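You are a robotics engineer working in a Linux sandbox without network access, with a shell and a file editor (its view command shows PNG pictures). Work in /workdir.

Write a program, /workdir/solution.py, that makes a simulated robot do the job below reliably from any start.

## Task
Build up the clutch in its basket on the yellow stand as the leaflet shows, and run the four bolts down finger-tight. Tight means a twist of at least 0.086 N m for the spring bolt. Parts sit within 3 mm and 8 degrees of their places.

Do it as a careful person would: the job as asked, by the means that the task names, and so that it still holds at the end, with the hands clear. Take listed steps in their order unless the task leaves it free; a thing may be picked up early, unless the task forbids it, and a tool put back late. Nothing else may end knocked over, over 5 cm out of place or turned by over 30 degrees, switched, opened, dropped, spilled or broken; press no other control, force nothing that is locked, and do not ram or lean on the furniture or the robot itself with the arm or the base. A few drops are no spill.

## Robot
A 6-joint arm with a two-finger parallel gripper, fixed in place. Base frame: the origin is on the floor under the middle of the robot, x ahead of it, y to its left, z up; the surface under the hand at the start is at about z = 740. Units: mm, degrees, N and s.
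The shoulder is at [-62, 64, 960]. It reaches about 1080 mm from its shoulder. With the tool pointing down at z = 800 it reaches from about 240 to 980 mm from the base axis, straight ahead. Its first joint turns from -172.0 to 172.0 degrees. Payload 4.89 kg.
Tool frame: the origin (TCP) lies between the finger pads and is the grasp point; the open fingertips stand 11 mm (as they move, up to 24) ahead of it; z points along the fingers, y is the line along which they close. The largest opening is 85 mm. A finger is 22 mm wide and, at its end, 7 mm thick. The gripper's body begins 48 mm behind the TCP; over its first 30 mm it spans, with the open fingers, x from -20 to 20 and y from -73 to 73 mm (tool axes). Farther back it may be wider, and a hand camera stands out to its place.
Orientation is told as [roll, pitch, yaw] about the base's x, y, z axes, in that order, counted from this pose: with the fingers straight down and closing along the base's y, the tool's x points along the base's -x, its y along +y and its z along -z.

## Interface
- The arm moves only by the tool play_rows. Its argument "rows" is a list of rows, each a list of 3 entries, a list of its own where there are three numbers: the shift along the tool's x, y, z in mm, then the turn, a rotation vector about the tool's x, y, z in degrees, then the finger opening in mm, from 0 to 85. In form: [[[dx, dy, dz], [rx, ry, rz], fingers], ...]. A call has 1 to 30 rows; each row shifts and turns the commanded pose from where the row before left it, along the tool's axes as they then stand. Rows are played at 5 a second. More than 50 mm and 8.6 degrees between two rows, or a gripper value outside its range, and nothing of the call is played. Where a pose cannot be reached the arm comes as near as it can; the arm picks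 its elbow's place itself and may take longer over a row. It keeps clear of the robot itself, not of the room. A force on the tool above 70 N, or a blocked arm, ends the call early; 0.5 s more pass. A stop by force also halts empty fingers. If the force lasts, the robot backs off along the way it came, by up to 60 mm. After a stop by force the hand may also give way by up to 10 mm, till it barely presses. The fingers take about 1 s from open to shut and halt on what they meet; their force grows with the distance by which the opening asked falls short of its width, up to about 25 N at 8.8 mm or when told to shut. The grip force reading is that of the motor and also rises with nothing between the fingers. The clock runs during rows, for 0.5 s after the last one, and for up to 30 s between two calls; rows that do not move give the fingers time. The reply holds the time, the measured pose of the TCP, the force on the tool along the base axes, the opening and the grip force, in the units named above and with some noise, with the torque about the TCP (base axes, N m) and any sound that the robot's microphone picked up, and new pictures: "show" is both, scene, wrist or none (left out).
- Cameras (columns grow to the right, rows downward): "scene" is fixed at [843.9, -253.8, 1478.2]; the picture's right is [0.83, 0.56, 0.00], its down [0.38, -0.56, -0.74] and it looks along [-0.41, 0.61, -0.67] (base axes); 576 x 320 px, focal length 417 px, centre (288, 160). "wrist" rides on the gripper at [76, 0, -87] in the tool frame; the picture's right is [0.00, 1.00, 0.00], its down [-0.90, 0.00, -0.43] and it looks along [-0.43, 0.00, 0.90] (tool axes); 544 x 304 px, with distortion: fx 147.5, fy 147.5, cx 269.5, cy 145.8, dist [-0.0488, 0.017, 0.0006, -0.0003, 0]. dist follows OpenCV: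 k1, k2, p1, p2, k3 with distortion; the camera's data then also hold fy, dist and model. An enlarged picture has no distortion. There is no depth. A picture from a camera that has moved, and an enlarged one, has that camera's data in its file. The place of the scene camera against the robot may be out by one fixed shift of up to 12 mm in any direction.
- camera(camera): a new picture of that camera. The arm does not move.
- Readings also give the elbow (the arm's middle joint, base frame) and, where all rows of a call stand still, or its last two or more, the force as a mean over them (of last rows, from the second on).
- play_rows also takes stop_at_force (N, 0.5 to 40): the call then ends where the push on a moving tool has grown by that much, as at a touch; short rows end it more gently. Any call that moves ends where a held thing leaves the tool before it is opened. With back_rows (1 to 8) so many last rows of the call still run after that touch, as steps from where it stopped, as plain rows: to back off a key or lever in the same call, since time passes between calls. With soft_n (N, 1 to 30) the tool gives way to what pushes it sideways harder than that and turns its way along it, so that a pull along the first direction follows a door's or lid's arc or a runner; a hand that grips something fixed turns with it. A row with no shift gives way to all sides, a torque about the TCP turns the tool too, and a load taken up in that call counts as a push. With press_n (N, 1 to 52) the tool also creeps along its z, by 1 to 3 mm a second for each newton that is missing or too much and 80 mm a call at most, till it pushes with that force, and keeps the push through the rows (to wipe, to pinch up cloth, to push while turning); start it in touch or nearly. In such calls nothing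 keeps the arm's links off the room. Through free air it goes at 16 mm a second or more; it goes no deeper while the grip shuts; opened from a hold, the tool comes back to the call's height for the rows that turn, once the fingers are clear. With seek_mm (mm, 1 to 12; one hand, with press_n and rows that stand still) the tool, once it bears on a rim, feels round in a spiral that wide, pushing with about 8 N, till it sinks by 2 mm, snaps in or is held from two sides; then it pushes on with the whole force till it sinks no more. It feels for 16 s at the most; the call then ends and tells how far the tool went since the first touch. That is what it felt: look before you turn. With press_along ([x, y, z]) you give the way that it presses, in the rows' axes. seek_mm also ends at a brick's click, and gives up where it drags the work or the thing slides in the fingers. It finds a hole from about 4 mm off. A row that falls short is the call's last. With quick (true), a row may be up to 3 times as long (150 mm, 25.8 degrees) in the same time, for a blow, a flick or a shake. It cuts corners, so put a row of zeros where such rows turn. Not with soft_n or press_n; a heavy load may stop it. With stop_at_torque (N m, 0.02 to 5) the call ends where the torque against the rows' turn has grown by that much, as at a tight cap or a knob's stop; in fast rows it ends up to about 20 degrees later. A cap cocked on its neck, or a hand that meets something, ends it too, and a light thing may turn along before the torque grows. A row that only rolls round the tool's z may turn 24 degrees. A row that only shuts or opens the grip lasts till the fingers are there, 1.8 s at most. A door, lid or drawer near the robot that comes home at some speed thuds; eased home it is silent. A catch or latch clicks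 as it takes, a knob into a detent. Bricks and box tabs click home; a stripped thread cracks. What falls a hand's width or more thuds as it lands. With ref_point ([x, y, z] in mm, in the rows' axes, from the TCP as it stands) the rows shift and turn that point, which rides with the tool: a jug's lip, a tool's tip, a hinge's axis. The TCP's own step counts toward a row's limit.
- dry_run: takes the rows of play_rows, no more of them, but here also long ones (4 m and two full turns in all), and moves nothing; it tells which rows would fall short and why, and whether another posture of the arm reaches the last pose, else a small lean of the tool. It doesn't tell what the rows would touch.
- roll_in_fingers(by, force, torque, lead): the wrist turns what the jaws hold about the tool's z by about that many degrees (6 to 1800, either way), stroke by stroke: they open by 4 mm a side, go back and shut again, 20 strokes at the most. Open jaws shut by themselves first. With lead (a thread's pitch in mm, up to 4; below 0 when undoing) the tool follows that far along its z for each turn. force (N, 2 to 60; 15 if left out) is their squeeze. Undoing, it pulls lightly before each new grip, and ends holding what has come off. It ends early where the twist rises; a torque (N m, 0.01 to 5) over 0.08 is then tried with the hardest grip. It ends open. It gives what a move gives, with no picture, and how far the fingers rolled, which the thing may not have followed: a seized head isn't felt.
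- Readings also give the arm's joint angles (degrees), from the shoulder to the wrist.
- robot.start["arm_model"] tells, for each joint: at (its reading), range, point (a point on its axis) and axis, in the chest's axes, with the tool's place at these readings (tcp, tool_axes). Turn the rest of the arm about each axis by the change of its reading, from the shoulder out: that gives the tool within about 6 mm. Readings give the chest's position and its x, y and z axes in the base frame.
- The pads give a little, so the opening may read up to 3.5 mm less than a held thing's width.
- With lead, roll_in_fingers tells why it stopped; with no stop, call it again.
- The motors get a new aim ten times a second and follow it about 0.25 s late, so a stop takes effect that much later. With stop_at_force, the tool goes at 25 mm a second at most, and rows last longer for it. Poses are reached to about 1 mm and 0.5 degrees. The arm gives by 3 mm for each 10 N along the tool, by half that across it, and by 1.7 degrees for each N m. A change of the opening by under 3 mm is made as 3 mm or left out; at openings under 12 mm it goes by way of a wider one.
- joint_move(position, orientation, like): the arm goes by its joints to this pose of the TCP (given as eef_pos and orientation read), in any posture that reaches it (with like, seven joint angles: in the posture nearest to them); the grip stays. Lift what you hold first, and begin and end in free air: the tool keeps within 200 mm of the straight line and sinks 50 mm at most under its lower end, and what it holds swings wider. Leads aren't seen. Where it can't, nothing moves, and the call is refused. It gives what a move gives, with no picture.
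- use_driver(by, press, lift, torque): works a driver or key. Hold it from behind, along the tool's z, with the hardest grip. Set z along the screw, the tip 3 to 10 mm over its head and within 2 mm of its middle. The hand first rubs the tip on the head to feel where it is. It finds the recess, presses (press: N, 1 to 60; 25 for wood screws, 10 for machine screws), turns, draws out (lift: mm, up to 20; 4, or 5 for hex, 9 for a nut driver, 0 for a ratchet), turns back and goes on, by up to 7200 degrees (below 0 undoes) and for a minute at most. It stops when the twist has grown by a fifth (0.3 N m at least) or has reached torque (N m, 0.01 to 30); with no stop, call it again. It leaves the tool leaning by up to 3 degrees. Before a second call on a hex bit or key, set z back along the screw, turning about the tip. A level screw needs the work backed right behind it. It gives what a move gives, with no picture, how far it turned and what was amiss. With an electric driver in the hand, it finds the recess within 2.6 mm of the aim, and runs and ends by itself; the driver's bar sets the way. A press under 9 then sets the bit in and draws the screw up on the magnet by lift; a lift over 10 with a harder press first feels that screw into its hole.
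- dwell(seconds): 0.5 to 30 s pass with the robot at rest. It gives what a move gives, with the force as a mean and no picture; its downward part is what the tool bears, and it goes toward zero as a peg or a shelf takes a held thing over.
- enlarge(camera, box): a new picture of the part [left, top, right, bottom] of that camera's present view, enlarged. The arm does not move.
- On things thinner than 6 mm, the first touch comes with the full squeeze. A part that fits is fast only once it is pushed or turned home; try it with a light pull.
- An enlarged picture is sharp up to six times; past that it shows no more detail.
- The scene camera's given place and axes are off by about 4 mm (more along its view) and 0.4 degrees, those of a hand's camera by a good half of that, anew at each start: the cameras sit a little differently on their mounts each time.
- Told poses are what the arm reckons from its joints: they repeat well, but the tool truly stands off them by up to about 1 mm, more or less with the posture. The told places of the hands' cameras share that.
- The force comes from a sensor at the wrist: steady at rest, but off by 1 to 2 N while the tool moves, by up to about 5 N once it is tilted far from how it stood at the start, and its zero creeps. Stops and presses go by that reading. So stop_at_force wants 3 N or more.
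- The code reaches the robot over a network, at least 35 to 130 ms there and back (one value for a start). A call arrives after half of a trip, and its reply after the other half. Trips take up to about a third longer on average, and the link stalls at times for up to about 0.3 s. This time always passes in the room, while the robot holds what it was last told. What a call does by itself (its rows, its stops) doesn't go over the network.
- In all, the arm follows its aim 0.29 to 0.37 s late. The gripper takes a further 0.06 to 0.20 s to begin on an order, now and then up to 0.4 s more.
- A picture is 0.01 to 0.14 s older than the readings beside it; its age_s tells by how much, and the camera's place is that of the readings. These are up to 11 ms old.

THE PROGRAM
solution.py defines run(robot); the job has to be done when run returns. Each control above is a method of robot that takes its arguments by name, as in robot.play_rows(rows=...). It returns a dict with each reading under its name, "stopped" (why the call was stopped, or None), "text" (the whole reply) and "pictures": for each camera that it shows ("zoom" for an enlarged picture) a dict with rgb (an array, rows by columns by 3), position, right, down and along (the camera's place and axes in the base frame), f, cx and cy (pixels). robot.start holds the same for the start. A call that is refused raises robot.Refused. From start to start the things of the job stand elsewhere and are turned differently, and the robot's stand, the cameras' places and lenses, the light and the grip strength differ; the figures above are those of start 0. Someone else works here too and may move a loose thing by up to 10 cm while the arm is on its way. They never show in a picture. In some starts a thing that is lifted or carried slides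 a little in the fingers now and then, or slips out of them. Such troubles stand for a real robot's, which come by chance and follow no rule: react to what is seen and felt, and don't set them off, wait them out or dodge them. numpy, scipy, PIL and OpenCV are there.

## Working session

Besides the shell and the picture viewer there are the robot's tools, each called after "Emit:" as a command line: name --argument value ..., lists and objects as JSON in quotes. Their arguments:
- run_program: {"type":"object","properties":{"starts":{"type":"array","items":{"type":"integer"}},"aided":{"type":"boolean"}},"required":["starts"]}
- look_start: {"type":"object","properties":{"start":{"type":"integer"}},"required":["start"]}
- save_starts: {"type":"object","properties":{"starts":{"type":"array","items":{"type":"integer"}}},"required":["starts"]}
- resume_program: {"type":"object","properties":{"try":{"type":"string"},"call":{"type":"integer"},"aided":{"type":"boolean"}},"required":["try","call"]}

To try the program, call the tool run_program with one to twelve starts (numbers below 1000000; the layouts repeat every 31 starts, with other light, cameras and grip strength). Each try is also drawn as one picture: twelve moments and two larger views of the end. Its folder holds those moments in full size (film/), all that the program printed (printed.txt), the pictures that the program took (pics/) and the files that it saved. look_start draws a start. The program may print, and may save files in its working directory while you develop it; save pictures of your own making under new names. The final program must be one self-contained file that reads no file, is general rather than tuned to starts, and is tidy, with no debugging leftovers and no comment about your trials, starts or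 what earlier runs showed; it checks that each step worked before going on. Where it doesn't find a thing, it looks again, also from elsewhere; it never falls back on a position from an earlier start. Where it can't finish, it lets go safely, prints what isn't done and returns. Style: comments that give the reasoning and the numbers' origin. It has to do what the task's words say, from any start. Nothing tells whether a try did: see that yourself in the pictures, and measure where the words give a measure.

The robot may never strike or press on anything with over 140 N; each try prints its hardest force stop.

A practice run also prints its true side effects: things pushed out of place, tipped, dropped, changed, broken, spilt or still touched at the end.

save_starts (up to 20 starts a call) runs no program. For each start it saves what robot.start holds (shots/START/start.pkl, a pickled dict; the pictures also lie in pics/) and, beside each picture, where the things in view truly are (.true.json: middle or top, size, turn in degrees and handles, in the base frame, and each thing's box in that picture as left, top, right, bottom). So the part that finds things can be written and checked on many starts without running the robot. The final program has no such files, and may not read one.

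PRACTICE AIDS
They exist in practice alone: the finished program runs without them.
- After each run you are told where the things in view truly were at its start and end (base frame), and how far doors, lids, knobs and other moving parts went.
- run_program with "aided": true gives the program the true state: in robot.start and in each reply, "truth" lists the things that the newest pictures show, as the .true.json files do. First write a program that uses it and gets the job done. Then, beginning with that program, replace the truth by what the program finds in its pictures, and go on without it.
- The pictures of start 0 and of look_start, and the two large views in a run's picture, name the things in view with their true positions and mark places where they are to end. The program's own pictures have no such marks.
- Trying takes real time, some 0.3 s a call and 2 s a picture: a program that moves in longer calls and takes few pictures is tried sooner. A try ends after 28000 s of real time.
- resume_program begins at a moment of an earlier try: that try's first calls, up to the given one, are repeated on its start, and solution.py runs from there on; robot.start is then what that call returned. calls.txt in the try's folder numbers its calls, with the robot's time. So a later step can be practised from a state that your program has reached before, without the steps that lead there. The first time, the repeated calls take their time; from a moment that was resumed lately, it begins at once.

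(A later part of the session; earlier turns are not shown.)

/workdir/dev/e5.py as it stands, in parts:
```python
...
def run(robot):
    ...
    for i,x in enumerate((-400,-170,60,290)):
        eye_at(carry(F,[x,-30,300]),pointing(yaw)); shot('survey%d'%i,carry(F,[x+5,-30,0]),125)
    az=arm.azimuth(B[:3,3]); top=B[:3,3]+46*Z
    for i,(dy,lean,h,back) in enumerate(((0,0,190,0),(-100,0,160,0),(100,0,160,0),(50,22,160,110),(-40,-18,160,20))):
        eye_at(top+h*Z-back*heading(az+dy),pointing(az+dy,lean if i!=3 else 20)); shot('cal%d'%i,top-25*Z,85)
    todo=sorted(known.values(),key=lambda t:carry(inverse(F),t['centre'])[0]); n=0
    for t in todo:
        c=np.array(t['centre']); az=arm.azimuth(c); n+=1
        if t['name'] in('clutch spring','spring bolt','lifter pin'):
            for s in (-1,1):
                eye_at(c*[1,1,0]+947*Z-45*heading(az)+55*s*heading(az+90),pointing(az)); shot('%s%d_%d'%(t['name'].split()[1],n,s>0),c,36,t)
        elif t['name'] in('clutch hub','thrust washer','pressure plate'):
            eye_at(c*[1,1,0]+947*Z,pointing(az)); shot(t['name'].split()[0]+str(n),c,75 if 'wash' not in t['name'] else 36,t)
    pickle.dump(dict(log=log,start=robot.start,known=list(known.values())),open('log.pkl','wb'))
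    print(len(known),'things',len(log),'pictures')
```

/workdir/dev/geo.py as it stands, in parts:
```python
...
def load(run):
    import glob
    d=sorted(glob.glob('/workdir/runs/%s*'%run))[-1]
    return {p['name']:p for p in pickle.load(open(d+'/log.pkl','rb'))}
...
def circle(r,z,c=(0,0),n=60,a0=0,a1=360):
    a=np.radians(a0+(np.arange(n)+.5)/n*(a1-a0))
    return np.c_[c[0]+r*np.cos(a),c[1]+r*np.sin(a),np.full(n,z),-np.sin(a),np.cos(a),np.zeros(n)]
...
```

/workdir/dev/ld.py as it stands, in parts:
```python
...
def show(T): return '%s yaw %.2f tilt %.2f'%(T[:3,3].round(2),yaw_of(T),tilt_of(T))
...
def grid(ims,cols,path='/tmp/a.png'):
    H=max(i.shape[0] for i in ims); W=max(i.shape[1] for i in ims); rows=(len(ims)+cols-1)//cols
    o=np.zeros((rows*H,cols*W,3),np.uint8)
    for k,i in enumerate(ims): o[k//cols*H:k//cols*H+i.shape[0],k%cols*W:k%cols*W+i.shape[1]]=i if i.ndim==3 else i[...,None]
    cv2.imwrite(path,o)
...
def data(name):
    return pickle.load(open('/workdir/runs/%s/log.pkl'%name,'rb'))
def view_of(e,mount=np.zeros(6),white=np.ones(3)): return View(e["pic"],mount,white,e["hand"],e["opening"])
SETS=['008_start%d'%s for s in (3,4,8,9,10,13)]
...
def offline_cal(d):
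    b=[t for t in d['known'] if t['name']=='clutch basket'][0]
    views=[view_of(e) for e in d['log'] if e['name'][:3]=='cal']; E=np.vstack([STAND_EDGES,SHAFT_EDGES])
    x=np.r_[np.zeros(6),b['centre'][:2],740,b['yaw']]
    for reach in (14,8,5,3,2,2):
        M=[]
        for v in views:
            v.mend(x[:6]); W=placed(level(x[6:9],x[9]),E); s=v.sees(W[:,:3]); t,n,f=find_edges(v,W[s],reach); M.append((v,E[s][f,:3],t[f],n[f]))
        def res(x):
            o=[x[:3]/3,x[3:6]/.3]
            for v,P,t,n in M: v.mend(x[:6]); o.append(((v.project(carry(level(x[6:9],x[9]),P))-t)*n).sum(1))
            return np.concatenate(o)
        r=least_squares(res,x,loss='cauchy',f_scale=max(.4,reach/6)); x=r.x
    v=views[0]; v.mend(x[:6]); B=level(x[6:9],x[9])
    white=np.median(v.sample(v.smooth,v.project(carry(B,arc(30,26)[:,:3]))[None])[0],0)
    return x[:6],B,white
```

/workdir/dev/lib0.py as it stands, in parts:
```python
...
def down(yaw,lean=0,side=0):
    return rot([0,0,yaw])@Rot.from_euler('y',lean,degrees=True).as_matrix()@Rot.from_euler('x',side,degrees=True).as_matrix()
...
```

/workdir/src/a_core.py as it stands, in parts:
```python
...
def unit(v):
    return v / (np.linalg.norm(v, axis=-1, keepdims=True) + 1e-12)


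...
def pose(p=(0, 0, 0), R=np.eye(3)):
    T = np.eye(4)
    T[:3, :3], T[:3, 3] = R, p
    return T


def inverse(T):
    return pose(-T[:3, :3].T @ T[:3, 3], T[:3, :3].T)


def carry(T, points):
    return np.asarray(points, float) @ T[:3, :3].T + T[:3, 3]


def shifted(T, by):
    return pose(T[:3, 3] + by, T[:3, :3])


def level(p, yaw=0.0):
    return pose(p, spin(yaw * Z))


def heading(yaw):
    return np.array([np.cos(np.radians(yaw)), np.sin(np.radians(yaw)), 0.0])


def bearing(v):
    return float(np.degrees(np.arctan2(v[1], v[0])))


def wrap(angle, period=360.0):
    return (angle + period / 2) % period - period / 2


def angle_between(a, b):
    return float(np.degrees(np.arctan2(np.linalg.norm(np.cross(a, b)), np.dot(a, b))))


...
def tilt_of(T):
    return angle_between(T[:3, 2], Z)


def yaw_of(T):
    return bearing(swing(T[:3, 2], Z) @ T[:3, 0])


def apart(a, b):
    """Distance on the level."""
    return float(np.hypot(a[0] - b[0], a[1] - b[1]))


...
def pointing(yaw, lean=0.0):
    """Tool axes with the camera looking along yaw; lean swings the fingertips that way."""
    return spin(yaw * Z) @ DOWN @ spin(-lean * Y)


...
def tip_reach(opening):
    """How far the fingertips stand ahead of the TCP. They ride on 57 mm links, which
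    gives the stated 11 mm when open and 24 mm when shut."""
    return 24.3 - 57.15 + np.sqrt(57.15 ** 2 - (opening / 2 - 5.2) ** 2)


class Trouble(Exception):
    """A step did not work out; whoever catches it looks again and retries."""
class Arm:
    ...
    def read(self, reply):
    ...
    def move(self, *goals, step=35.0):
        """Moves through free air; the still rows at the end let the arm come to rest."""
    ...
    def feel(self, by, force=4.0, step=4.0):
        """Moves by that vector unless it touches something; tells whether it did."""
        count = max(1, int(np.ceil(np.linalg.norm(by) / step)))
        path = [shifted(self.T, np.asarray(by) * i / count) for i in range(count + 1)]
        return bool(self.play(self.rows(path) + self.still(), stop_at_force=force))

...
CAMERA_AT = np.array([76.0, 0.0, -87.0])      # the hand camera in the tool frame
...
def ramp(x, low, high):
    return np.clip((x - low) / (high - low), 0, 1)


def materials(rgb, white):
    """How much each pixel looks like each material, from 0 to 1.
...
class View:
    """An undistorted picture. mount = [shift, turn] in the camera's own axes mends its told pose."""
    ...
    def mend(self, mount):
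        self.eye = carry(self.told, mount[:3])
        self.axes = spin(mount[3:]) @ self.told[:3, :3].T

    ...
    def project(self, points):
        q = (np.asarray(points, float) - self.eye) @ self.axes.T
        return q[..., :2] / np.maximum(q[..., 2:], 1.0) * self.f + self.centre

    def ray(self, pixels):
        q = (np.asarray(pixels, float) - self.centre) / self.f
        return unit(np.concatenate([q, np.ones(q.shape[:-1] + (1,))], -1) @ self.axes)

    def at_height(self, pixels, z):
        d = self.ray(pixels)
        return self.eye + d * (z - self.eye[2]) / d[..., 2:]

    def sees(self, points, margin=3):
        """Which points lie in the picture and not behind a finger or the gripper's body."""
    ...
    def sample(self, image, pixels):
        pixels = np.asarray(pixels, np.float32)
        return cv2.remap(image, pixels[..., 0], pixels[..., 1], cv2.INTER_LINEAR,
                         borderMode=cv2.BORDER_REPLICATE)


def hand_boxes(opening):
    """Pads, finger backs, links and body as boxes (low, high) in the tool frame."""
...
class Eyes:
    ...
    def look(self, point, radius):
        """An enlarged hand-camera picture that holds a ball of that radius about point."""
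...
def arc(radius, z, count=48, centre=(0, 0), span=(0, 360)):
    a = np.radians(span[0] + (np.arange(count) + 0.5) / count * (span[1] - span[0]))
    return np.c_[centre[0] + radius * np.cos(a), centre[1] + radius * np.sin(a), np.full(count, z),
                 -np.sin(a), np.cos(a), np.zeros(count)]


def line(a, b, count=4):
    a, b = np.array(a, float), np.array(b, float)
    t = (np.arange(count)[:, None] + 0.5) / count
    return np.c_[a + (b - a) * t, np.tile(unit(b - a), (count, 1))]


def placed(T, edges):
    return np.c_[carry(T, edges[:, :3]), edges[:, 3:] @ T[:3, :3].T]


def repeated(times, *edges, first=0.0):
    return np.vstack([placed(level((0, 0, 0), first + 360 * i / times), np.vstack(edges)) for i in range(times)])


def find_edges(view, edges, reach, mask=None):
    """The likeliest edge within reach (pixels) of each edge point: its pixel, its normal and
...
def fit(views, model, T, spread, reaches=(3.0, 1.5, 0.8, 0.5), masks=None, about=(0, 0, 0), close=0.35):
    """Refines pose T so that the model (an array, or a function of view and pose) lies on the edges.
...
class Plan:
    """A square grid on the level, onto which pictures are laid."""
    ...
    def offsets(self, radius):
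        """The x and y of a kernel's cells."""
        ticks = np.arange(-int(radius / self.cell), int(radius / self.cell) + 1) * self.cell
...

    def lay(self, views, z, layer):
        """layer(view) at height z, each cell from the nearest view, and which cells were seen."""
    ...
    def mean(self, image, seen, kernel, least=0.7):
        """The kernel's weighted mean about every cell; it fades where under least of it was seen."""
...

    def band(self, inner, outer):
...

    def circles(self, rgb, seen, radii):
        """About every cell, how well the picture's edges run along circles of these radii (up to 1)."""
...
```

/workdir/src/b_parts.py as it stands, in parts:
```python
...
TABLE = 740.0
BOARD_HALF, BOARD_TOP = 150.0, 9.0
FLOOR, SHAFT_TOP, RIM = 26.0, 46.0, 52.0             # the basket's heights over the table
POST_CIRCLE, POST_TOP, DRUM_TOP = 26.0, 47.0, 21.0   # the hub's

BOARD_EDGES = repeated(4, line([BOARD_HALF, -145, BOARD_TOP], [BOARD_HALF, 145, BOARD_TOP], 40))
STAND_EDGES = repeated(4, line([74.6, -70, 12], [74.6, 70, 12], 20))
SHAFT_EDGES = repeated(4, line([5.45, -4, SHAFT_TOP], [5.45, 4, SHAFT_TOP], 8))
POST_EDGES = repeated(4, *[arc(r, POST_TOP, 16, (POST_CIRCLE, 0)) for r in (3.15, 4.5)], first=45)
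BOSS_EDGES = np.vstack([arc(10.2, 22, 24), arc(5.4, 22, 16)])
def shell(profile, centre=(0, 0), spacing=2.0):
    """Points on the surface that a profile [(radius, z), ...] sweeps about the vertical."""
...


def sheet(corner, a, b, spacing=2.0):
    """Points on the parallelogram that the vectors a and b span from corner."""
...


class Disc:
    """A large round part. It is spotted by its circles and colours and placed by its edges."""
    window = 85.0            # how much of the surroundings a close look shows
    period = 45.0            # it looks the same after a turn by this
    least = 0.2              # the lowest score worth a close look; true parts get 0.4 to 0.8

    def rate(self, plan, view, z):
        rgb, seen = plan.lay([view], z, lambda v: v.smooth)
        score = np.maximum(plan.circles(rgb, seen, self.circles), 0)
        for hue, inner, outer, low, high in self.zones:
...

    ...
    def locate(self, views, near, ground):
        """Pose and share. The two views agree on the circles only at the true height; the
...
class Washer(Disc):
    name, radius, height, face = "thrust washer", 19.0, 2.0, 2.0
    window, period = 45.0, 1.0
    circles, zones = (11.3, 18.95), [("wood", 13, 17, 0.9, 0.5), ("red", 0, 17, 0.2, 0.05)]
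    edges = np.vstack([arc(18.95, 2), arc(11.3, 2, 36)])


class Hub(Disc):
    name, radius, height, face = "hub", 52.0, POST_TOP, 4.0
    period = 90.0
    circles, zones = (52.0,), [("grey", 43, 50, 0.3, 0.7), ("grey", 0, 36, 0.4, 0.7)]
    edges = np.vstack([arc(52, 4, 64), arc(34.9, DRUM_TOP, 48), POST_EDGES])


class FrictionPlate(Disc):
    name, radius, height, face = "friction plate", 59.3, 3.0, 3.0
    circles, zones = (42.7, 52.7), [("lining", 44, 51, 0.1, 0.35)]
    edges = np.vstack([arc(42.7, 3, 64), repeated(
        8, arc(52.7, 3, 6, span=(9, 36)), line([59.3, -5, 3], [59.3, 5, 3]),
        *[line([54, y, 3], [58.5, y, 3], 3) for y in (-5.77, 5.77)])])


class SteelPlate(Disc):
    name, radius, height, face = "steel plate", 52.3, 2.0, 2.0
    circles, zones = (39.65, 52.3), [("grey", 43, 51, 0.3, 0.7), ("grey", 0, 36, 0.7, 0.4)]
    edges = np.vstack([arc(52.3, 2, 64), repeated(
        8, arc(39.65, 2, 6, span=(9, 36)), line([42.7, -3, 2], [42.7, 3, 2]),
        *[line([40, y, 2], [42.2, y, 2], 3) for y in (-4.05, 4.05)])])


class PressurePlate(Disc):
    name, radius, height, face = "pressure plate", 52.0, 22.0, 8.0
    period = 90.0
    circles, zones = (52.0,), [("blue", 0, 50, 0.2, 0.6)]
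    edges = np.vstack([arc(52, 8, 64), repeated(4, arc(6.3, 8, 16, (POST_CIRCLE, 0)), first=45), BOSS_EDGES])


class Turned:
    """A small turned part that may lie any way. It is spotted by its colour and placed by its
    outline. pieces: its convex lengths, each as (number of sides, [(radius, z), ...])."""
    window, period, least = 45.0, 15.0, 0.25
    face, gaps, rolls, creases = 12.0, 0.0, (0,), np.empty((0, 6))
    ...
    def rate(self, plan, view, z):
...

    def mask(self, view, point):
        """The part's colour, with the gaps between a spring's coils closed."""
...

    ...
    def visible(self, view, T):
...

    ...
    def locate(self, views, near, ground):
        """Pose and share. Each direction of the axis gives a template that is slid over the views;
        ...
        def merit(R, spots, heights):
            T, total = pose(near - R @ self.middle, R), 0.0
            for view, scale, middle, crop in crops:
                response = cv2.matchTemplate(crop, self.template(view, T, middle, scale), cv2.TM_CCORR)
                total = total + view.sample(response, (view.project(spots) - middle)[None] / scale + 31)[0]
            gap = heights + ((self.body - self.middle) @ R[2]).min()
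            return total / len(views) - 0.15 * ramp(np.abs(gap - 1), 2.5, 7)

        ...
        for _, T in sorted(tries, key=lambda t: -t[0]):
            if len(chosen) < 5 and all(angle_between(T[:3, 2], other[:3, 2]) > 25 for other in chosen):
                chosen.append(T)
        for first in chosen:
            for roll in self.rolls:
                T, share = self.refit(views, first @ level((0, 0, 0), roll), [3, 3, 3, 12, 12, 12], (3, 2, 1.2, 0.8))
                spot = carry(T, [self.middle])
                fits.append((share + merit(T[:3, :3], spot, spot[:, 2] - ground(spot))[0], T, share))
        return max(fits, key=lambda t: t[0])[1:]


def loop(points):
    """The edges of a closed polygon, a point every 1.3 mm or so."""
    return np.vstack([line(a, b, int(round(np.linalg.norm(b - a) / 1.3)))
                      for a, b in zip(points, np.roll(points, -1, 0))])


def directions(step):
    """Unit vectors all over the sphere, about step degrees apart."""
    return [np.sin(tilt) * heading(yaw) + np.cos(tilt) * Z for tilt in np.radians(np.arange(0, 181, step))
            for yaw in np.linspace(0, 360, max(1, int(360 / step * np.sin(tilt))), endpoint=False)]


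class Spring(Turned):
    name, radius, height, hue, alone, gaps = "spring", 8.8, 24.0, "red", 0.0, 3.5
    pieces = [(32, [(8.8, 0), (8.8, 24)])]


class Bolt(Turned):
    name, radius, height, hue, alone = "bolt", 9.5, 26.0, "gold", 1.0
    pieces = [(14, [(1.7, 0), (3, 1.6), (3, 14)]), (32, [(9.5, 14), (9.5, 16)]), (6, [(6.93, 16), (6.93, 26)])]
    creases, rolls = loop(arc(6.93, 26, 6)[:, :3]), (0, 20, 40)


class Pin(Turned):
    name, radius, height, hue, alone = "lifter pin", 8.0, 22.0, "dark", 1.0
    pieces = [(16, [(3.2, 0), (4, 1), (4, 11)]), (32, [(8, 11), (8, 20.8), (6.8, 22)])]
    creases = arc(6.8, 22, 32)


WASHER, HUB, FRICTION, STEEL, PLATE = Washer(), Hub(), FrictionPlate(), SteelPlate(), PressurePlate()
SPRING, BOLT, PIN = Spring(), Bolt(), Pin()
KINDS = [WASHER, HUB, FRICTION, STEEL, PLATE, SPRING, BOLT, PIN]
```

View /tmp/a.png

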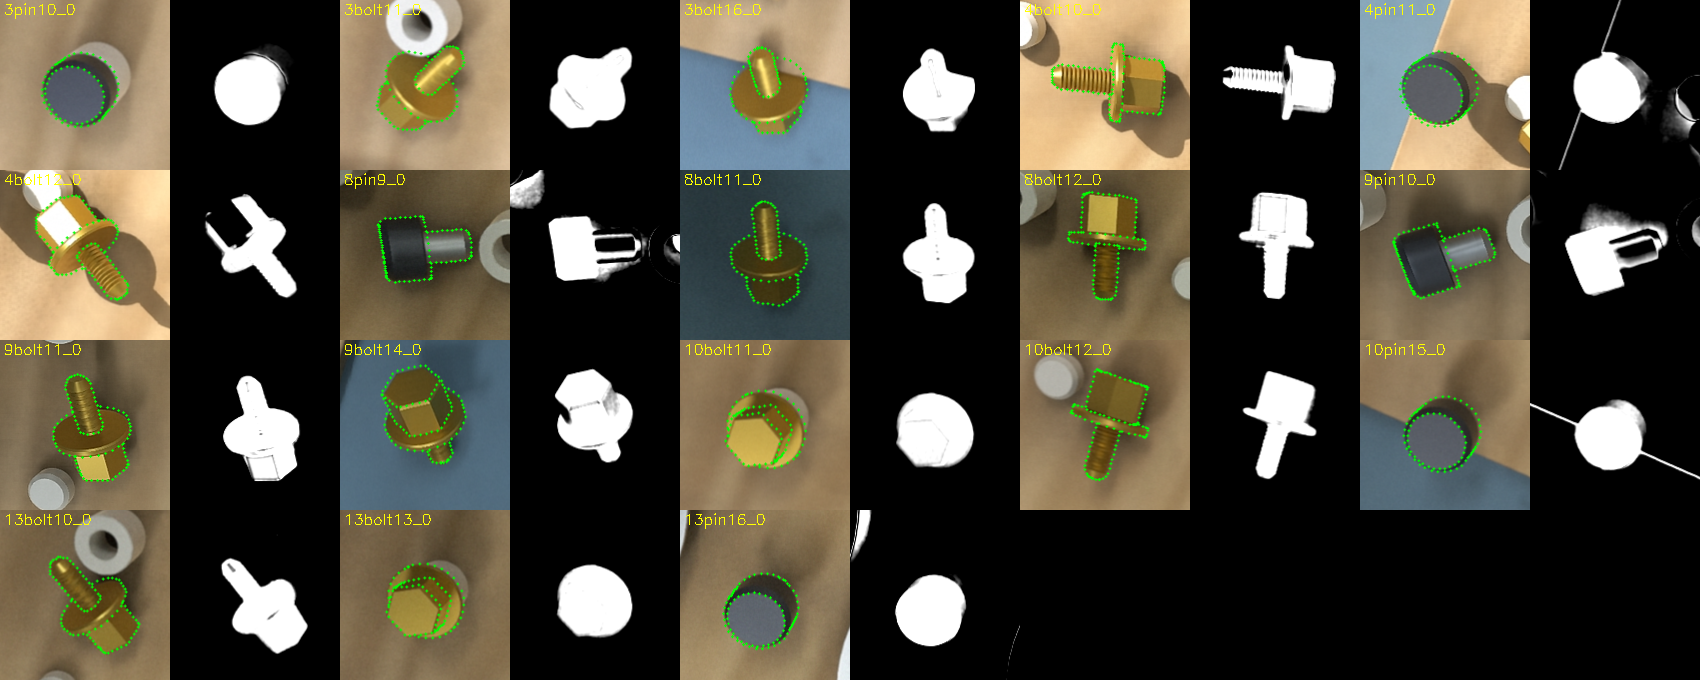

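```bash
cd /workdir && cat > /tmp/m.py <<'E'
exec(open('/workdir/dev/ld.py').read())
C=pickle.load(open('/workdir/dev/cal.pkl','rb'))
def cases(pre,k):
    out=[]
    for s in SETS:
        d=data(s); m,B,w=C[s]; L=d['log']
        for e,e2 in zip(L,L[1:]):
            if e['name'][:3]==pre and e['name'].endswith('_0'):
                V=[view_of(x,m,w) for x in (e,e2)]; t=e['t']; g=(749 if t['centre'][2]>754 else 740)+B[2,3]-740
                T,sh=k.locate(V,np.array([*t['centre'][:2],757]),lambda p:g+0*p[:,0]); out.append((V,T,t,g))
    return out
def bolt(p):
    class K(Bolt):
        pieces=[(14,[(p[0],0),(p[1],p[2]),(p[1],p[3])]),(32,[(p[4],p[3]),(p[4],p[5])]),(6,[(p[6],p[5]),(p[6],p[7])])]; creases=loop(arc(p[8],p[7],6)[:,:3])
    return K()
def pin(p):
    class K(Pin):
        pieces=[(16,[(p[0],0),(p[1],p[2]),(p[1],p[3])]),(32,[(p[4],p[3]),(p[4],p[5]),(p[6],p[7])])]; creases=arc(p[6],p[7],32)
    return K()
for pre,k,mk,p in (('bol',BOLT,bolt,[1.7,3,1.6,14,9.5,16,6.93,26,6.93]),('pin',PIN,pin,[3.2,4,1,11,8,20.8,6.8,22])):
    cs=cases(pre,k)
    def score(p,show_=False):
        k=mk(p); tot=0
        for V,T,t,g in cs:
            T,sh=fit(V,k.visible,T,[3,3,3,9,9,9],(1,.6),about=k.middle); r=[]
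            for v in V:
                E=placed(T,k.visible(v,T)); tg,n,f=find_edges(v,E,3); d=((tg-v.project(E[:,:3]))*n).sum(1); r.append(np.where(f,np.exp(-d**2/1.5),0))
            tot+=np.concatenate(r).mean()
            if show_: print('   tilt %.1f (%d) foot %.1f'%(tilt_of(T),t['tilt'],carry(T,np.vstack(k.corners))[:,2].min()-g),end='')
        return tot/len(cs)
    best=score(p)
    for st in (.4,.3,.15):
        for i in range(len(p)):
            for sg in (1,-1):
                while True:
                    q=list(p); q[i]+=sg*st; sc=score(q)
                    if sc>best+1e-3: best,p=sc,q
                    else: break
        print(pre,np.round(p,2),round(best,3))
    score(p,True); print()
E
python3 /tmp/m.py; python3 dev/t_small.py spr 1
```

```text
bol [ 1.7   3.    2.   14.4   9.5  16.    6.93 25.6   6.93] 0.698
bol [ 1.4   3.    2.3  14.4   9.5  16.    6.93 25.6   6.93] 0.707
bol [ 1.4   2.85  2.3  14.4   9.35 16.15  6.93 25.6   6.93] 0.734
   tilt 109.7 (109) foot 0.2   tilt 113.0 (113) foot -0.1   tilt 109.6 (109) foot -0.7   tilt 107.3 (106) foot 0.4   tilt 109.6 (109) foot 0.3   tilt 109.8 (109) foot 0.1   tilt 109.9 (109) foot 0.1   tilt 63.2 (63) foot 0.4   tilt 3.0 (0) foot 1.8   tilt 104.3 (105) foot -0.5   tilt 110.1 (109) foot -0.1   tilt 1.3 (0) foot 1.8
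pin [ 2.8  4.   1.8 11.   8.  19.2  6.8 22. ] 0.755
pin [ 2.8  4.   1.5 11.9  8.  19.5  6.8 21.7] 0.808
pin [ 2.8   4.    1.5  11.9   8.   19.65  6.8  21.85] 0.811
   tilt 1.5 (0) foot 2.2   tilt 0.9 (0) foot 0.8   tilt 70.6 (70) foot -0.0   tilt 70.8 (70) foot 0.2   tilt 0.6 (0) foot 0.7   tilt 1.2 (0) foot 1.1
3 spring6_0 tilt 0.1 (0) share 1.00 [-0.8 -0.4  0.7] foot 740.0 (740) 0.3s
3 spring8_0 tilt 0.2 (0) share 1.00 [-0.5 -0.6  0.7] foot 740.1 (740) 0.3s
3 spring12_0 tilt 0.2 (0) share 1.00 [-0.7 -0.2  0.7] foot 749.0 (749) 0.3s
3 spring13_0 tilt 92.8 (90) share 0.96 [-0.9 -1.   2.2] foot 740.1 (740) 0.3s
4 spring6_0 tilt 0.1 (0) share 1.00 [-0.7  1.6  0.8] foot 740.4 (740) 0.3s
4 spring8_0 tilt 0.1 (0) share 1.00 [-0.2  1.3  0.2] foot 748.8 (749) 0.3s
4 spring13_0 tilt 90.6 (90) share 1.00 [-0.5  1.5  0.9] foot 739.6 (740) 0.3s
4 spring16_0 tilt 0.1 (0) share 0.96 [0.1 0.6 0.8] foot 740.4 (740) 0.3s
8 spring7_0 tilt 0.1 (0) share 1.00 [-1.2 -1.2  0.2] foot 740.6 (740) 0.3s
8 spring8_0 tilt 0.1 (0) share 1.00 [-1.7 -1.3 -0.2] foot 740.2 (740) 0.3s
8 spring13_0 tilt 0.2 (0) share 1.00 [-0.9 -0.4 -0.3] foot 749.1 (749) 0.3s
8 spring16_0 tilt 91.2 (90) share 1.00 [-1.6 -0.2 -0. ] foot 739.3 (740) 0.3s
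9 spring6_0 tilt 0.2 (0) share 1.00 [-0.3  0.5  0.2] foot 741.4 (740) 0.3s
9 spring8_0 tilt 0.1 (0) share 1.00 [-0.3  1.  -0.9] foot 740.4 (740) 0.3s
9 spring15_0 tilt 90.2 (90) share 1.00 [ 0.3  0.8 -0.9] foot 739.5 (740) 0.3s
9 spring16_0 tilt 91.9 (90) share 1.00 [ 0.4  0.8 -0.6] foot 739.4 (740) 0.3s
10 spring7_0 tilt 0.1 (0) share 0.99 [ 0.3  0.7 -0.3] foot 740.0 (740) 0.3s
10 spring8_0 tilt 0.0 (0) share 0.99 [0.6 0.4 0.1] foot 740.4 (740) 0.3s
10 spring10_0 tilt 93.4 (90) share 0.99 [0.7 0.5 0.5] foot 739.3 (740) 0.3s
10 spring16_0 tilt 89.1 (90) share 1.00 [0.2 0.7 0.1] foot 739.5 (737) 0.3s
13 spring6_0 tilt 0.3 (0) share 1.00 [-0.3  2.2  0.1] foot 740.0 (740) 0.3s
13 spring8_0 tilt 0.3 (0) share 0.98 [-0.   0.9  0.7] foot 749.7 (749) 0.3s
13 spring11_0 tilt 89.6 (90) share 0.97 [0.3 1.3 0.7] foot 748.8 (749) 0.3s
13 spring12_0 tilt 89.3 (0) share 1.00 [-19.7 -13.7  -2.9] foot 749.1 (749) 0.3s
```

```bash
cd /workdir && python3 - <<'E'
s=open('src/b_parts.py').read()
s=s.replace('''class Disc:
''','''class Grip:
    """A way to hold a part: the tool's pose, the part's width there and how good a hold it is."""

    def __init__(self, tool, width, opening, merit=0.0, for_seat=True):
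        self.tool, self.width, self.opening, self.merit, self.for_seat = tool, width, opening, merit, for_seat


def grip_from_above(T, tips, yaw, width, merit=0.0):
    """The hand along the part's axis, with its shut fingertips about the part's point tips."""
    return Grip(T @ pose(tips + tip_reach(width) * Z, pointing(yaw)), width, width + 10, merit)


# How far the fingertips may reach below a thin part: well past it on its rails or
# pedestal, and not quite to its underside if it has come to lie on a bare top.
THIN_DEPTHS = (2.0, 1.0, -0.6)


class Disc:
''')
s=s.replace('''    edges = np.vstack([arc(18.95, 2), arc(11.3, 2, 36)])
''','''    edges = np.vstack([arc(18.95, 2), arc(11.3, 2, 36)])
    body = shell([(11.3, 2), (19, 2)])

    def grips(self, T):
        return [grip_from_above(T, -depth * Z, yaw, 38.0, depth)
                for yaw in range(0, 360, 15) for depth in THIN_DEPTHS]
''')
s=s.replace('''arc(34.9, DRUM_TOP, 48), POST_EDGES])
''','''arc(34.9, DRUM_TOP, 48), POST_EDGES])
    body = np.vstack([shell([(0, 4), (52, 4)], spacing=4), shell([(35, DRUM_TOP), (42, DRUM_TOP)], spacing=3)]
                     + [shell([(5.5, 22), (5.5, POST_TOP), (3, POST_TOP)], post[:2]) for post in POSTS])

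    def grips(self, T):
        """Across two opposite posts, 16 mm down from their tops."""
        return [grip_from_above(T, (POST_TOP - 16) * Z, yaw, 63.0) for yaw in range(45, 360, 90)]


class Ring(Disc):
    def grips(self, T):
        """A ring is wider than the hand opens, so its wall is pinched, at a tab or a notch.
        The inner pad, 22 mm wide, bears on the bore with its two edges."""
        inner = np.sqrt(self.circles[0] ** 2 - 11 ** 2)
        return [grip_from_above(T, (inner + self.radius) / 2 * heading(yaw + side) - depth * Z,
                                yaw, self.radius - inner, depth)
                for yaw in range(0, 360, 45) for side in (-90, 90) for depth in THIN_DEPTHS]
''')
s=s.replace("class FrictionPlate(Disc)","class FrictionPlate(Ring)").replace("class SteelPlate(Disc)","class SteelPlate(Ring)")
s=s.replace('''for y in (-5.77, 5.77)])])
''','''for y in (-5.77, 5.77)])])
    body = shell([(42.7, 3), (52.7, 3)], spacing=3)
''').replace('''for y in (-4.05, 4.05)])])
''','''for y in (-4.05, 4.05)])])
    body = shell([(39.7, 2), (52.3, 2)], spacing=3)
''').replace('''first=45), BOSS_EDGES])
''','''first=45), BOSS_EDGES])
    body = shell([(52, 8), (11, 8), (11, 22), (5, 22)], spacing=3)

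    def grips(self, T):
        """By the boss, with the fingers between the holes so that the posts pass them."""
        return [grip_from_above(T, 11 * Z, yaw, 22.0) for yaw in range(0, 360, 90)]
''')
s=s.replace("BOARD_EDGES = ","POSTS = [POST_CIRCLE * heading(yaw) for yaw in range(45, 360, 90)]\n\nBOARD_EDGES = ",1)
s=s.replace('''        return max(fits, key=lambda t: t[0])[1:]
''','''        return max(fits, key=lambda t: t[0])[1:]

    def grips(self, T):
        """Holds across the axis, with the fingers closing on the level and the hand leaning
        in the upright plane through the axis. The pads are slid about over each length that
        can be held; a hold counts by how much of that length they cover."""
        tilt, axis, grips = tilt_of(T), T[:3, 2], []
        if tilt < 8:
            ways, asides = [(yaw, 0) for yaw in range(0, 360, 15)], (0, -4, 4, -8, 8)
        elif tilt > 172:
            ways, asides = [(yaw, lean) for yaw in range(0, 360, 45) for lean in (-50, -30, 0, 30)], (0, -4, 4)
        else:
            leans = [*range(-60, 41, 10), -min(tilt, 63), min(tilt, 40)]
            ways, asides = [(bearing(axis) + side, lean) for side in (0, 180) for lean in leans], range(-9, 10, 3)
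        for rank, (low, high, width) in enumerate(self.holds):
            length = carry(T, np.outer(np.arange(low + 0.25, high, 0.5), Z))
            wider = carry(T, self.body)
            for yaw, lean in ways:
                R = pointing(yaw, lean)
                along = (length - length.mean(0)) @ R
                proud = (wider - length.mean(0)) @ R
                proud = proud[np.abs(proud[:, 1]) > width / 2 + 1.2]          # such as the bolt's flange
                for aside in asides:
                    for depth in self.depths:
                        covered = 0.5 * ((np.abs(along[:, 0] - aside) < 9.5) & (along[:, 2] < depth - 1.5)).sum()
                        fouls = (np.abs(proud[:, 0] - aside) < 11.8) & (proud[:, 2] < depth + 0.8)
                        if covered >= min(3.0, high - low) and not fouls.any():
                            tool = pose(length.mean(0) + R @ [aside, 0, depth - tip_reach(width)], R)
                            askew = angle_between(-R[:, 2], axis)
                            grips.append(Grip(tool, width, 24.0,
                                              0.4 * min(covered, 7) - 0.06 * abs(aside) - 0.01 * abs(lean) - 1.5 * rank,
                                              rank == 0 and askew <= self.askew and abs(aside) <= self.aside))
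        return grips
''')
i=s.index('class Spring(')
s=s[:i]+'''# holds: (from, to, width) along the axis, the best first; only that one serves for fitting the
# part, and only with the hand at most askew degrees and aside millimetres off its axis.
# depths: how far the fingertips reach past a hold's middle.
# rests: the tilts at which it stays when put down, from the most useful on.

class Spring(Turned):
    name, radius, height, hue, alone, gaps = "spring", 8.8, 24.0, "red", 0.0, 3.5
    pieces = [(32, [(8.8, 0), (8.8, 24)])]
    holds, depths, askew, aside = [(14, 24, 17.6), (4, 20, 17.6)], (1, 3, 5, 7), 8, 4
    rests = (0, 90)


class Bolt(Turned):
    name, radius, height, hue, alone = "bolt", 9.4, 25.6, "gold", 1.0
    pieces = [(14, [(1.4, 0), (2.9, 2.3), (2.9, 14.4)]), (32, [(9.4, 14.4), (9.4, 16)]),
              (6, [(6.93, 16), (6.93, 25.6)])]
    creases, rolls = loop(arc(6.93, 25.6, 6)[:, :3]), (0, 20, 40)
    holds, depths, askew, aside = [(16, 25.6, 13.0), (14.4, 16, 18.8), (2, 14, 6.0)], (0, 1, 2, 3, 4.5, 6), 20, 4
    # It lies on flange and tip at 63 degrees, but tips over onto its head if it lands hard,
    # so it is let go 2 degrees short of that, with the flange already down.
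    rests = (65, 109)


class Pin(Turned):
    name, radius, height, hue, alone = "lifter pin", 8.0, 22.0, "dark", 1.0
    pieces = [(16, [(2.8, 0), (4, 1.5), (4, 12)]), (32, [(8, 12), (8, 19.7), (6.8, 22)])]
    creases = arc(6.8, 22, 32)
    holds, depths, askew, aside = [(12, 21, 16.0), (2, 12, 8.0)], (0.5, 2, 3.5, 5), 8, 0
    rests = (0, 70)


WASHER, HUB, FRICTION, STEEL, PLATE = Washer(), Hub(), FrictionPlate(), SteelPlate(), PressurePlate()
SPRING, BOLT, PIN = Spring(), Bolt(), Pin()
KINDS = [WASHER, HUB, FRICTION, STEEL, PLATE, SPRING, BOLT, PIN]
'''
s=s.replace("return total / len(views) - 0.15 * ramp(np.abs(gap - 1), 2.5, 7)","return (total / len(views) - 0.15 * ramp(np.abs(gap - 1), 2.5, 7)\n                    - 0.3 * ramp(np.hypot(*(spots - near)[:, :2].T), 10, 22))")
open('src/b_parts.py','w').write(s)
E
cat > src/c_bench.py <<'E'


# ---------------------------------------------------------------- the bench

CRUISE = TABLE + 140.0       # the TCP's height on the way: what it holds clears the finished clutch by 9 mm
EYE_LEVEL = TABLE + 207.0    # the camera's height for a close look, with the fingertips 20 mm over the clutch

# The camera with its bracket, and the wrist's flange, in the tool frame.
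UPPER_BOXES = np.array([([38, -32, -118], [102, 32, -74]), ([-45, -45, -242], [45, 45, -100])], float)
# Extra room wanted round each of hand_boxes and UPPER_BOXES: the pads' place is known best.
ALLOWANCE = np.array([5, 0, 1, 3, 3, 0, 1, 3, 3, 7, 10], float)


class Sighting:
    """Something that looks like a loose part. failed: tool poses that didn't get hold of it."""

    def __init__(self, kind, spot, score):
        self.kind, self.spot, self.score, self.failed = kind, spot, score, []

    def envelope(self):
        radius = self.kind.radius + (4 if isinstance(self.kind, Turned) else 2)
        return self.spot * [1, 1, 0] + shell([(0, TABLE + 19), (radius, TABLE + 19), (0, TABLE + 11 + self.kind.height)],
                                             spacing=5)


def board_fixtures(left):
    """Points on a board's edge and on what is fixed to it, in the board's frame. The left one has
    three pairs of rails and the washer's pedestal; the right one two pairs and nine pegs."""
    points = [BOARD_EDGES[:, :3], repeated(4, line([BOARD_HALF, -150, BOARD_TOP], [BOARD_HALF, 150, BOARD_TOP], 150))[:, :3]]
    for x, y in [(-75, 75), (-75, -75), (75, 75)] if left else [(75, 75), (75, -75)]:
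        points += [sheet([x - 52, y + rail - 3, 17], 104 * X, 6 * Y, 3) for rail in (-25, 25)]
    if left:
        points.append(shell([(12, 17), (10, 17), (10, 21), (0, 21)]))
    else:
        for i in (-1, 0, 1):
            for j in (-1, 0, 1):
                radius, top = [(8.0, 23), (7.0, 25), (5.5, 17)][abs(i) + abs(j)]
                points.append(shell([(radius, 11), (radius, top), (0, top)], (48 * i - 75, 48 * j - 75), 1.5))
    return np.vstack(points)


STAND_BODY = np.vstack([sheet([-75, -75, 14], 150 * X, 150 * Y, 3),
                        shell([(69, 22), (59, 26), (59, RIM), (53.5, RIM), (53.5, FLOOR)], spacing=2.5),
                        shell([(53, FLOOR), (11, FLOOR), (11, SHAFT_TOP), (0, SHAFT_TOP)], spacing=4)])


def best_square(plan, layer, seen, half, yaws, inset, allowed=1.0):
    """Score and pose of the square whose rim, inset wide, best has the layer inside and not outside."""
    x, y = plan.offsets(1.45 * half + 20)
    found = []
    for yaw in yaws:
        c, s = heading(yaw)[:2]
        out = np.maximum(np.abs(c * x + s * y), np.abs(c * y - s * x)) - half
        score = plan.mean(layer, seen, (out < 0) & (out > -inset)) - plan.mean(layer, seen, (out > 0) & (out < 14))
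        i, j = np.unravel_index((score * allowed).argmax(), score.shape)
        found.append((score[i, j], level([*plan.xy[i, j], TABLE], yaw)))
    return max(found, key=lambda t: t[0])


class Bench:
    """What stands where, and how to get about among it."""

    def __init__(self, arm, eyes):
        self.arm, self.eyes = arm, eyes
        self.stand = self.frame = None       # frame: at the stand, x along the boards, y toward the leaflet
        self.boards, self.loose, self.fitted = [], [], []
        self.fixed = self.leaflet = np.empty((0, 3))

    # ---- getting about

    def camera_at(self, eye, yaw, lean=0.0):
        """The tool pose that puts the camera at eye, or as near it as the arm reaches."""
        R = pointing(yaw, lean)
        T = pose(eye - R @ CAMERA_AT, R)
        outward = unit((T[:3, 3] - self.arm.shoulder) * [1, 1, 0])
        step = 10 * outward * (1 if apart(T[:3, 3], self.arm.shoulder) < 450 else -1)
        for _ in range(40):
            if self.arm.wrist(T) is not None:
                break
            T = shifted(T, step)
        return T

    def travel(self, goal):
        """Up, across and down. Places beside the leaflet are left and reached straight from the front."""
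        route = []
        for T in (self.arm.T, goal):
            T = shifted(T, max(0.0, CRUISE - T[2, 3]) * Z)
            behind = max(0.0, carry(inverse(self.frame), T[:3, 3])[1] - 40)
            far = apart(self.arm.p, goal[:3, 3]) > 150
            route.append([T, shifted(T, -behind * far * self.frame[:3, 1])])
        if apart(self.arm.p, goal[:3, 3]) < 150 and min(self.arm.p[2], goal[2, 3]) > CRUISE - 25:
            route = [[], []]
        self.arm.move(*route[0], *route[1][::-1], goal)

    def ground(self, points):
        """The height of the table or board under each point."""
        points = np.asarray(points, float)
        height = np.full(points.shape[:-1], self.stand[2, 3])
        for board in self.boards:
            height[(np.abs(carry(inverse(board), points)[..., :2]) < BOARD_HALF).all(-1)] += BOARD_TOP
        return height

    def obstacles(self, near, leave_out=lambda sighting: False):
        points = np.vstack([self.fixed, self.leaflet] + [carry(T, kind.body) for kind, T in self.fitted]
                           + [s.envelope() for s in self.loose if not leave_out(s)])
        # Only tall things matter beyond the fingers' reach, as the hand leans by 63 degrees at most.
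        distance = np.hypot(*(points - near)[:, :2].T)
        return points[(distance < 400) & (points[:, 2] - TABLE > 0.25 * (distance - 130))]

    def clearance(self, T, openings, points):
        """By how much the hand at T, at these openings, stays clear of the points and the ground."""
        wrist = self.arm.wrist(T)
        if wrist is None or wrist[:, 2].min() < TABLE + 125:      # its housings are up to 60 mm in radius
            return -np.inf
        local, least = carry(inverse(T), points), np.inf
        if len(self.leaflet):
            least = np.linalg.norm(self.leaflet[::7, None] - wrist, axis=2).min() - 70
        for opening in openings:
            for (low, high), allowance in zip(np.vstack([hand_boxes(opening), UPPER_BOXES]), ALLOWANCE):
                corners = carry(T, np.where([[i & 1, i & 2, i & 4] for i in range(8)], high, low))
                if (corners[:, 2] - self.ground(corners)).min() < allowance + 0.3:
                    return -np.inf
                gaps = np.maximum(low - local, local - high)
                gaps = gaps[gaps.max(1) < allowance + 12]
                if len(gaps):
                    inside = np.minimum(gaps.max(1), 0)
                    least = min(least, (np.linalg.norm(np.maximum(gaps, 0), axis=1) + inside).min() - allowance)
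        return least

    # ---- finding the stand, the boards and the leaflet

    def spot_stand(self, view):
        """Where a yellow ring of the stand's size surrounds something that isn't yellow; else None."""
        plan = Plan(self.arm.shoulder, 1100, 4.0)
        yellow, seen = plan.lay([view], TABLE + 12, lambda v: v.hue["gold"])
        rim, middle, beyond = (plan.mean(yellow, seen, plan.band(*r)) for r in ((68, 82), (0, 50), (112, 130)))
        peaks = plan.peaks(rim - 2 * middle - 2 * beyond, 0.2, 100)
        return np.append(peaks[0][1], TABLE) if peaks else None

    def stand_guesses(self):
        """From the scene camera first, then from the hand camera looking all round."""
        arm = self.arm
        yield self.spot_stand(View(arm.robot.start["pictures"]["scene"]))
        for turn in (0, -90, 90, -160):
            arm.move(pose(arm.p, pointing(arm.azimuth(arm.p) + turn)))
            yield self.spot_stand(self.eyes.look(arm.p - 300 * Z, 1000))
            yield self.spot_stand(View(arm.robot.camera(camera="scene")["pictures"]["scene"]))

    def find_stand(self):
        arm, eyes = self.arm, self.eyes
        arm.move(shifted(arm.T, max(0.0, TABLE + 340 - arm.p[2]) * Z))      # the leaflet stands 270 mm high
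        for guess in self.stand_guesses():
            if guess is None:
                continue
            arm.opening = 85.0
            arm.move(self.camera_at(guess + 427 * Z, arm.azimuth(guess)))
            wide = eyes.look(guess, 1000)
            guess = self.spot_stand(wide)
            if guess is not None:
                view, plan = eyes.look(guess, 150), Plan(guess, 140, 1.5)
                score, stand = best_square(plan, *plan.lay([view], TABLE + 12, lambda v: v.hue["gold"]),
                                           75, range(0, 90, 2), 6)
                if score > 0.4:
                    break
        else:
            raise Trouble("the yellow stand was not found")
        floor = view.sample(view.smooth, view.project(carry(stand, arc(25, FLOOR)[None, :, :3])))
        eyes.white = np.median(floor[0], axis=0)
        # The boards lie to the stand's sides, and the robot stands in front of it.
        wood = materials(wide.smooth, eyes.white)["wood"]

        def boards_beside(frame):
            points = carry(frame, np.vstack([sheet([x, -130, BOARD_TOP], 200 * X, 200 * Y, 10) for x in (-360, 160)]))
            points = points[wide.sees(points)]
            return wide.sample(wood, wide.project(points)[None]).mean() if len(points) else 0.0
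        frames = [stand @ level((0, 0, 0), yaw) for yaw in range(0, 360, 90)]
        self.frame = max((F for F in frames if carry(inverse(F), arm.shoulder)[1] < 0), key=boards_beside)
        self.stand = self.frame

    def calibrate(self):
        """Finds how the hand camera sits on its mount, together with the stand's pose, from five
        views with the hand turned and leaning. A touch on the shaft ties the heights to the fingertips."""
        arm, eyes, views = self.arm, self.eyes, []
        top, azimuth = carry(self.stand, SHAFT_TOP * Z), arm.azimuth(self.stand[:3, 3])
        for turn, lean, height, back in ((0, 0, 230, 0), (-100, 0, 150, 0), (100, 0, 150, 0),
                                         (50, 22, 130, 110), (-40, -18, 160, 20)):
            arm.move(self.camera_at(top + height * Z - back * heading(azimuth + turn), azimuth + turn, lean))
            views.append(eyes.look(top - 25 * Z, 85))
        arm.opening = 0.0
        arm.move(pose(top + 90 * Z, pointing(azimuth)), pose(top + 36 * Z, pointing(azimuth)))
        if not arm.feel(-20 * Z):
            raise Trouble("the shaft was not where the pictures showed it")
        table = arm.p[2] - tip_reach(0) - SHAFT_TOP
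        arm.opening = 85.0
        arm.move(shifted(arm.T, 70 * Z))

        edges = np.vstack([STAND_EDGES, SHAFT_EDGES])
        x = np.r_[np.zeros(6), self.stand[:3, 3], yaw_of(self.stand)]

        def misses(x):
            # The priors are the stated errors of the mount, and the touch's 0.2 mm.
            parts = [x[:3] / 3, x[3:6] / 0.3, np.full(25, (x[8] - table) / 1.0)]
            for view, points, target, normal in matches:
                view.mend(x[:6])
                parts.append(((view.project(carry(level(x[6:9], x[9]), points)) - target) * normal).sum(1))
            return np.concatenate(parts)
        for reach in (14, 8, 5, 3, 2, 2):
            matches = []
            for view in views:
                view.mend(x[:6])
                seen = edges[view.sees(carry(level(x[6:9], x[9]), edges[:, :3]))]
                target, normal, found = find_edges(view, placed(level(x[6:9], x[9]), seen), reach)
                matches.append((view, seen[found, :3], target[found], normal[found]))
            x = least_squares(misses, x, loss="cauchy", f_scale=max(0.4, reach / 6)).x
        if np.median(np.abs(misses(x))) > 0.6:
            raise Trouble("the views of the stand do not agree")
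        eyes.mount, self.stand = x[:6], level(x[6:9], x[9])

    def find_furniture(self, views):
        plan = Plan(self.frame[:3, 3], 620, 3.0)
        local = carry(inverse(self.frame), plan.points(TABLE))
        wood, seen = plan.lay(views, TABLE + BOARD_TOP, lambda v: v.hue["wood"])
        fixed = [carry(self.stand, STAND_BODY)]
        for side in (-1, 1):
            allowed = np.hypot(local[..., 0] - 270 * side, local[..., 1]) < 190
            score, board = best_square(plan, wood, seen, BOARD_HALF, yaw_of(self.frame) + np.arange(-24, 25, 2), 14, allowed)
            if score < 0.4:
                raise Trouble("a board was not found")
            board[2, 3] = self.stand[2, 3]
            board, _ = fit(views, BOARD_EDGES, board, [9, 9, 0.01, 0.01, 0.01, 3], (8, 4, 2, 1.5))
            self.boards.append(board)
            fixed.append(carry(board, board_fixtures(side < 0)))
        self.fixed = np.vstack(fixed)
        self.frame = level(self.stand[:3, 3], bearing(self.boards[0][:3, 0] + self.boards[1][:3, 0]))

        # The leaflet's foot is a 425 mm line with white paper behind it and none before it.
        paper, seen = plan.lay(views, TABLE, lambda v: v.hue["grey"])
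        allowed = (np.abs(local[..., 0]) < 250) & (local[..., 1] > 90) & (local[..., 1] < 330)
        x, y = plan.offsets(260)
        found = []
        for yaw in yaw_of(self.frame) + np.arange(-30, 31, 2):
            c, s = heading(yaw)[:2]
            along, behind = np.abs(c * x + s * y), c * y - s * x
            inside = (along < 212) & (behind > 0) & (behind < 12)
            score = plan.mean(paper, seen, inside) - plan.mean(paper, seen, (along < 240) & (np.abs(behind) < 12) & ~inside)
            found += [(peak, level([*xy, TABLE], yaw)) for peak, xy in plan.peaks(np.float32(score * allowed), 0.3, 200)[:1]]
        if found:      # it leans back by 145 mm over its height of 265 mm
            foot = max(found, key=lambda t: t[0])[1]
            self.leaflet = carry(foot, sheet([-220, -3, 0], 440 * X, np.array([0, 148, 272]), 8))

    # ---- finding the parts

    def survey(self, attempt=0):
        """Looks the bench over from four places, which differ from one attempt to the next,
        and lists the loose parts."""
        views, yaw = [], yaw_of(self.frame)
        if abs(wrap(yaw - self.arm.azimuth(self.stand[:3, 3]))) > 90:
            yaw += 180
        x_shift, y_shift = ((0, -20), (110, -100), (-90, 30), (60, -170))[attempt % 4]
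        stops = [carry(self.frame, [x + x_shift, y_shift, 0]) for x in (-390, -130, 130, 390)]
        for stop in stops[::1 if apart(stops[0], self.arm.p) < apart(stops[-1], self.arm.p) else -1]:
            self.arm.opening = 85.0
            self.travel(self.camera_at(stop + 330 * Z - 40 * heading(yaw), yaw))
            middle = stop - y_shift * self.frame[:3, 1]
            views += [self.eyes.look(middle + aside * self.frame[:3, 1], 140) for aside in (-140, 130)]
        if not self.boards:
            self.find_furniture(views)
        self.loose = []
        for sighting in sorted((s for view in views for s in self.sightings(view)), key=lambda s: -s.score):
            if not self.explained(sighting):
                self.loose.append(sighting)

    def sightings(self, view):
        height, width = view.rgb.shape[:2]
        middle = view.at_height([width / 2, height / 2], TABLE)
        for kind in KINDS:
            plan, z = Plan(middle, 330, 2.0 if kind.radius > 30 else 1.5), TABLE + 17
            for score, xy in plan.peaks(kind.rate(plan, view, z), kind.least, max(9, kind.radius / 2)):
                # A steep view tells the place better than a slanting one.
                yield Sighting(kind, np.append(xy, z), score * -view.ray(view.project([*xy, z]))[2])

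    def explained(self, sighting):
        """Whether a sighting is no new part: one already listed or fitted, the stand or the leaflet."""
        kind, spot = sighting.kind, sighting.spot
        for other in self.loose:
            distance = apart(spot, other.spot)
            if other.kind is kind and distance < max(15, kind.radius) or distance < 30 < min(kind.radius, other.kind.radius):
                return True
        x, y, _ = carry(inverse(self.frame), spot)
        if abs(x) > 620 or abs(y) > 400:
            return True
        if len(self.leaflet):
            along, back = unit(self.leaflet[1] - self.leaflet[0]), spot - self.leaflet[0]
            depth = back @ np.cross(Z, along)
            if depth > 0 and -0.6 * depth < back @ along < 440 + 0.6 * depth:
                return True
        on_stand = np.abs(carry(inverse(self.stand), spot)[:2]).max()
        return on_stand < {BOLT: 84, PIN: 84, SPRING: 58}.get(kind, 40)

    def close_views(self, point, window, slant=1.0):
        """Three views of a point, from its sides and from the near side, with the hand clear of the leaflet."""
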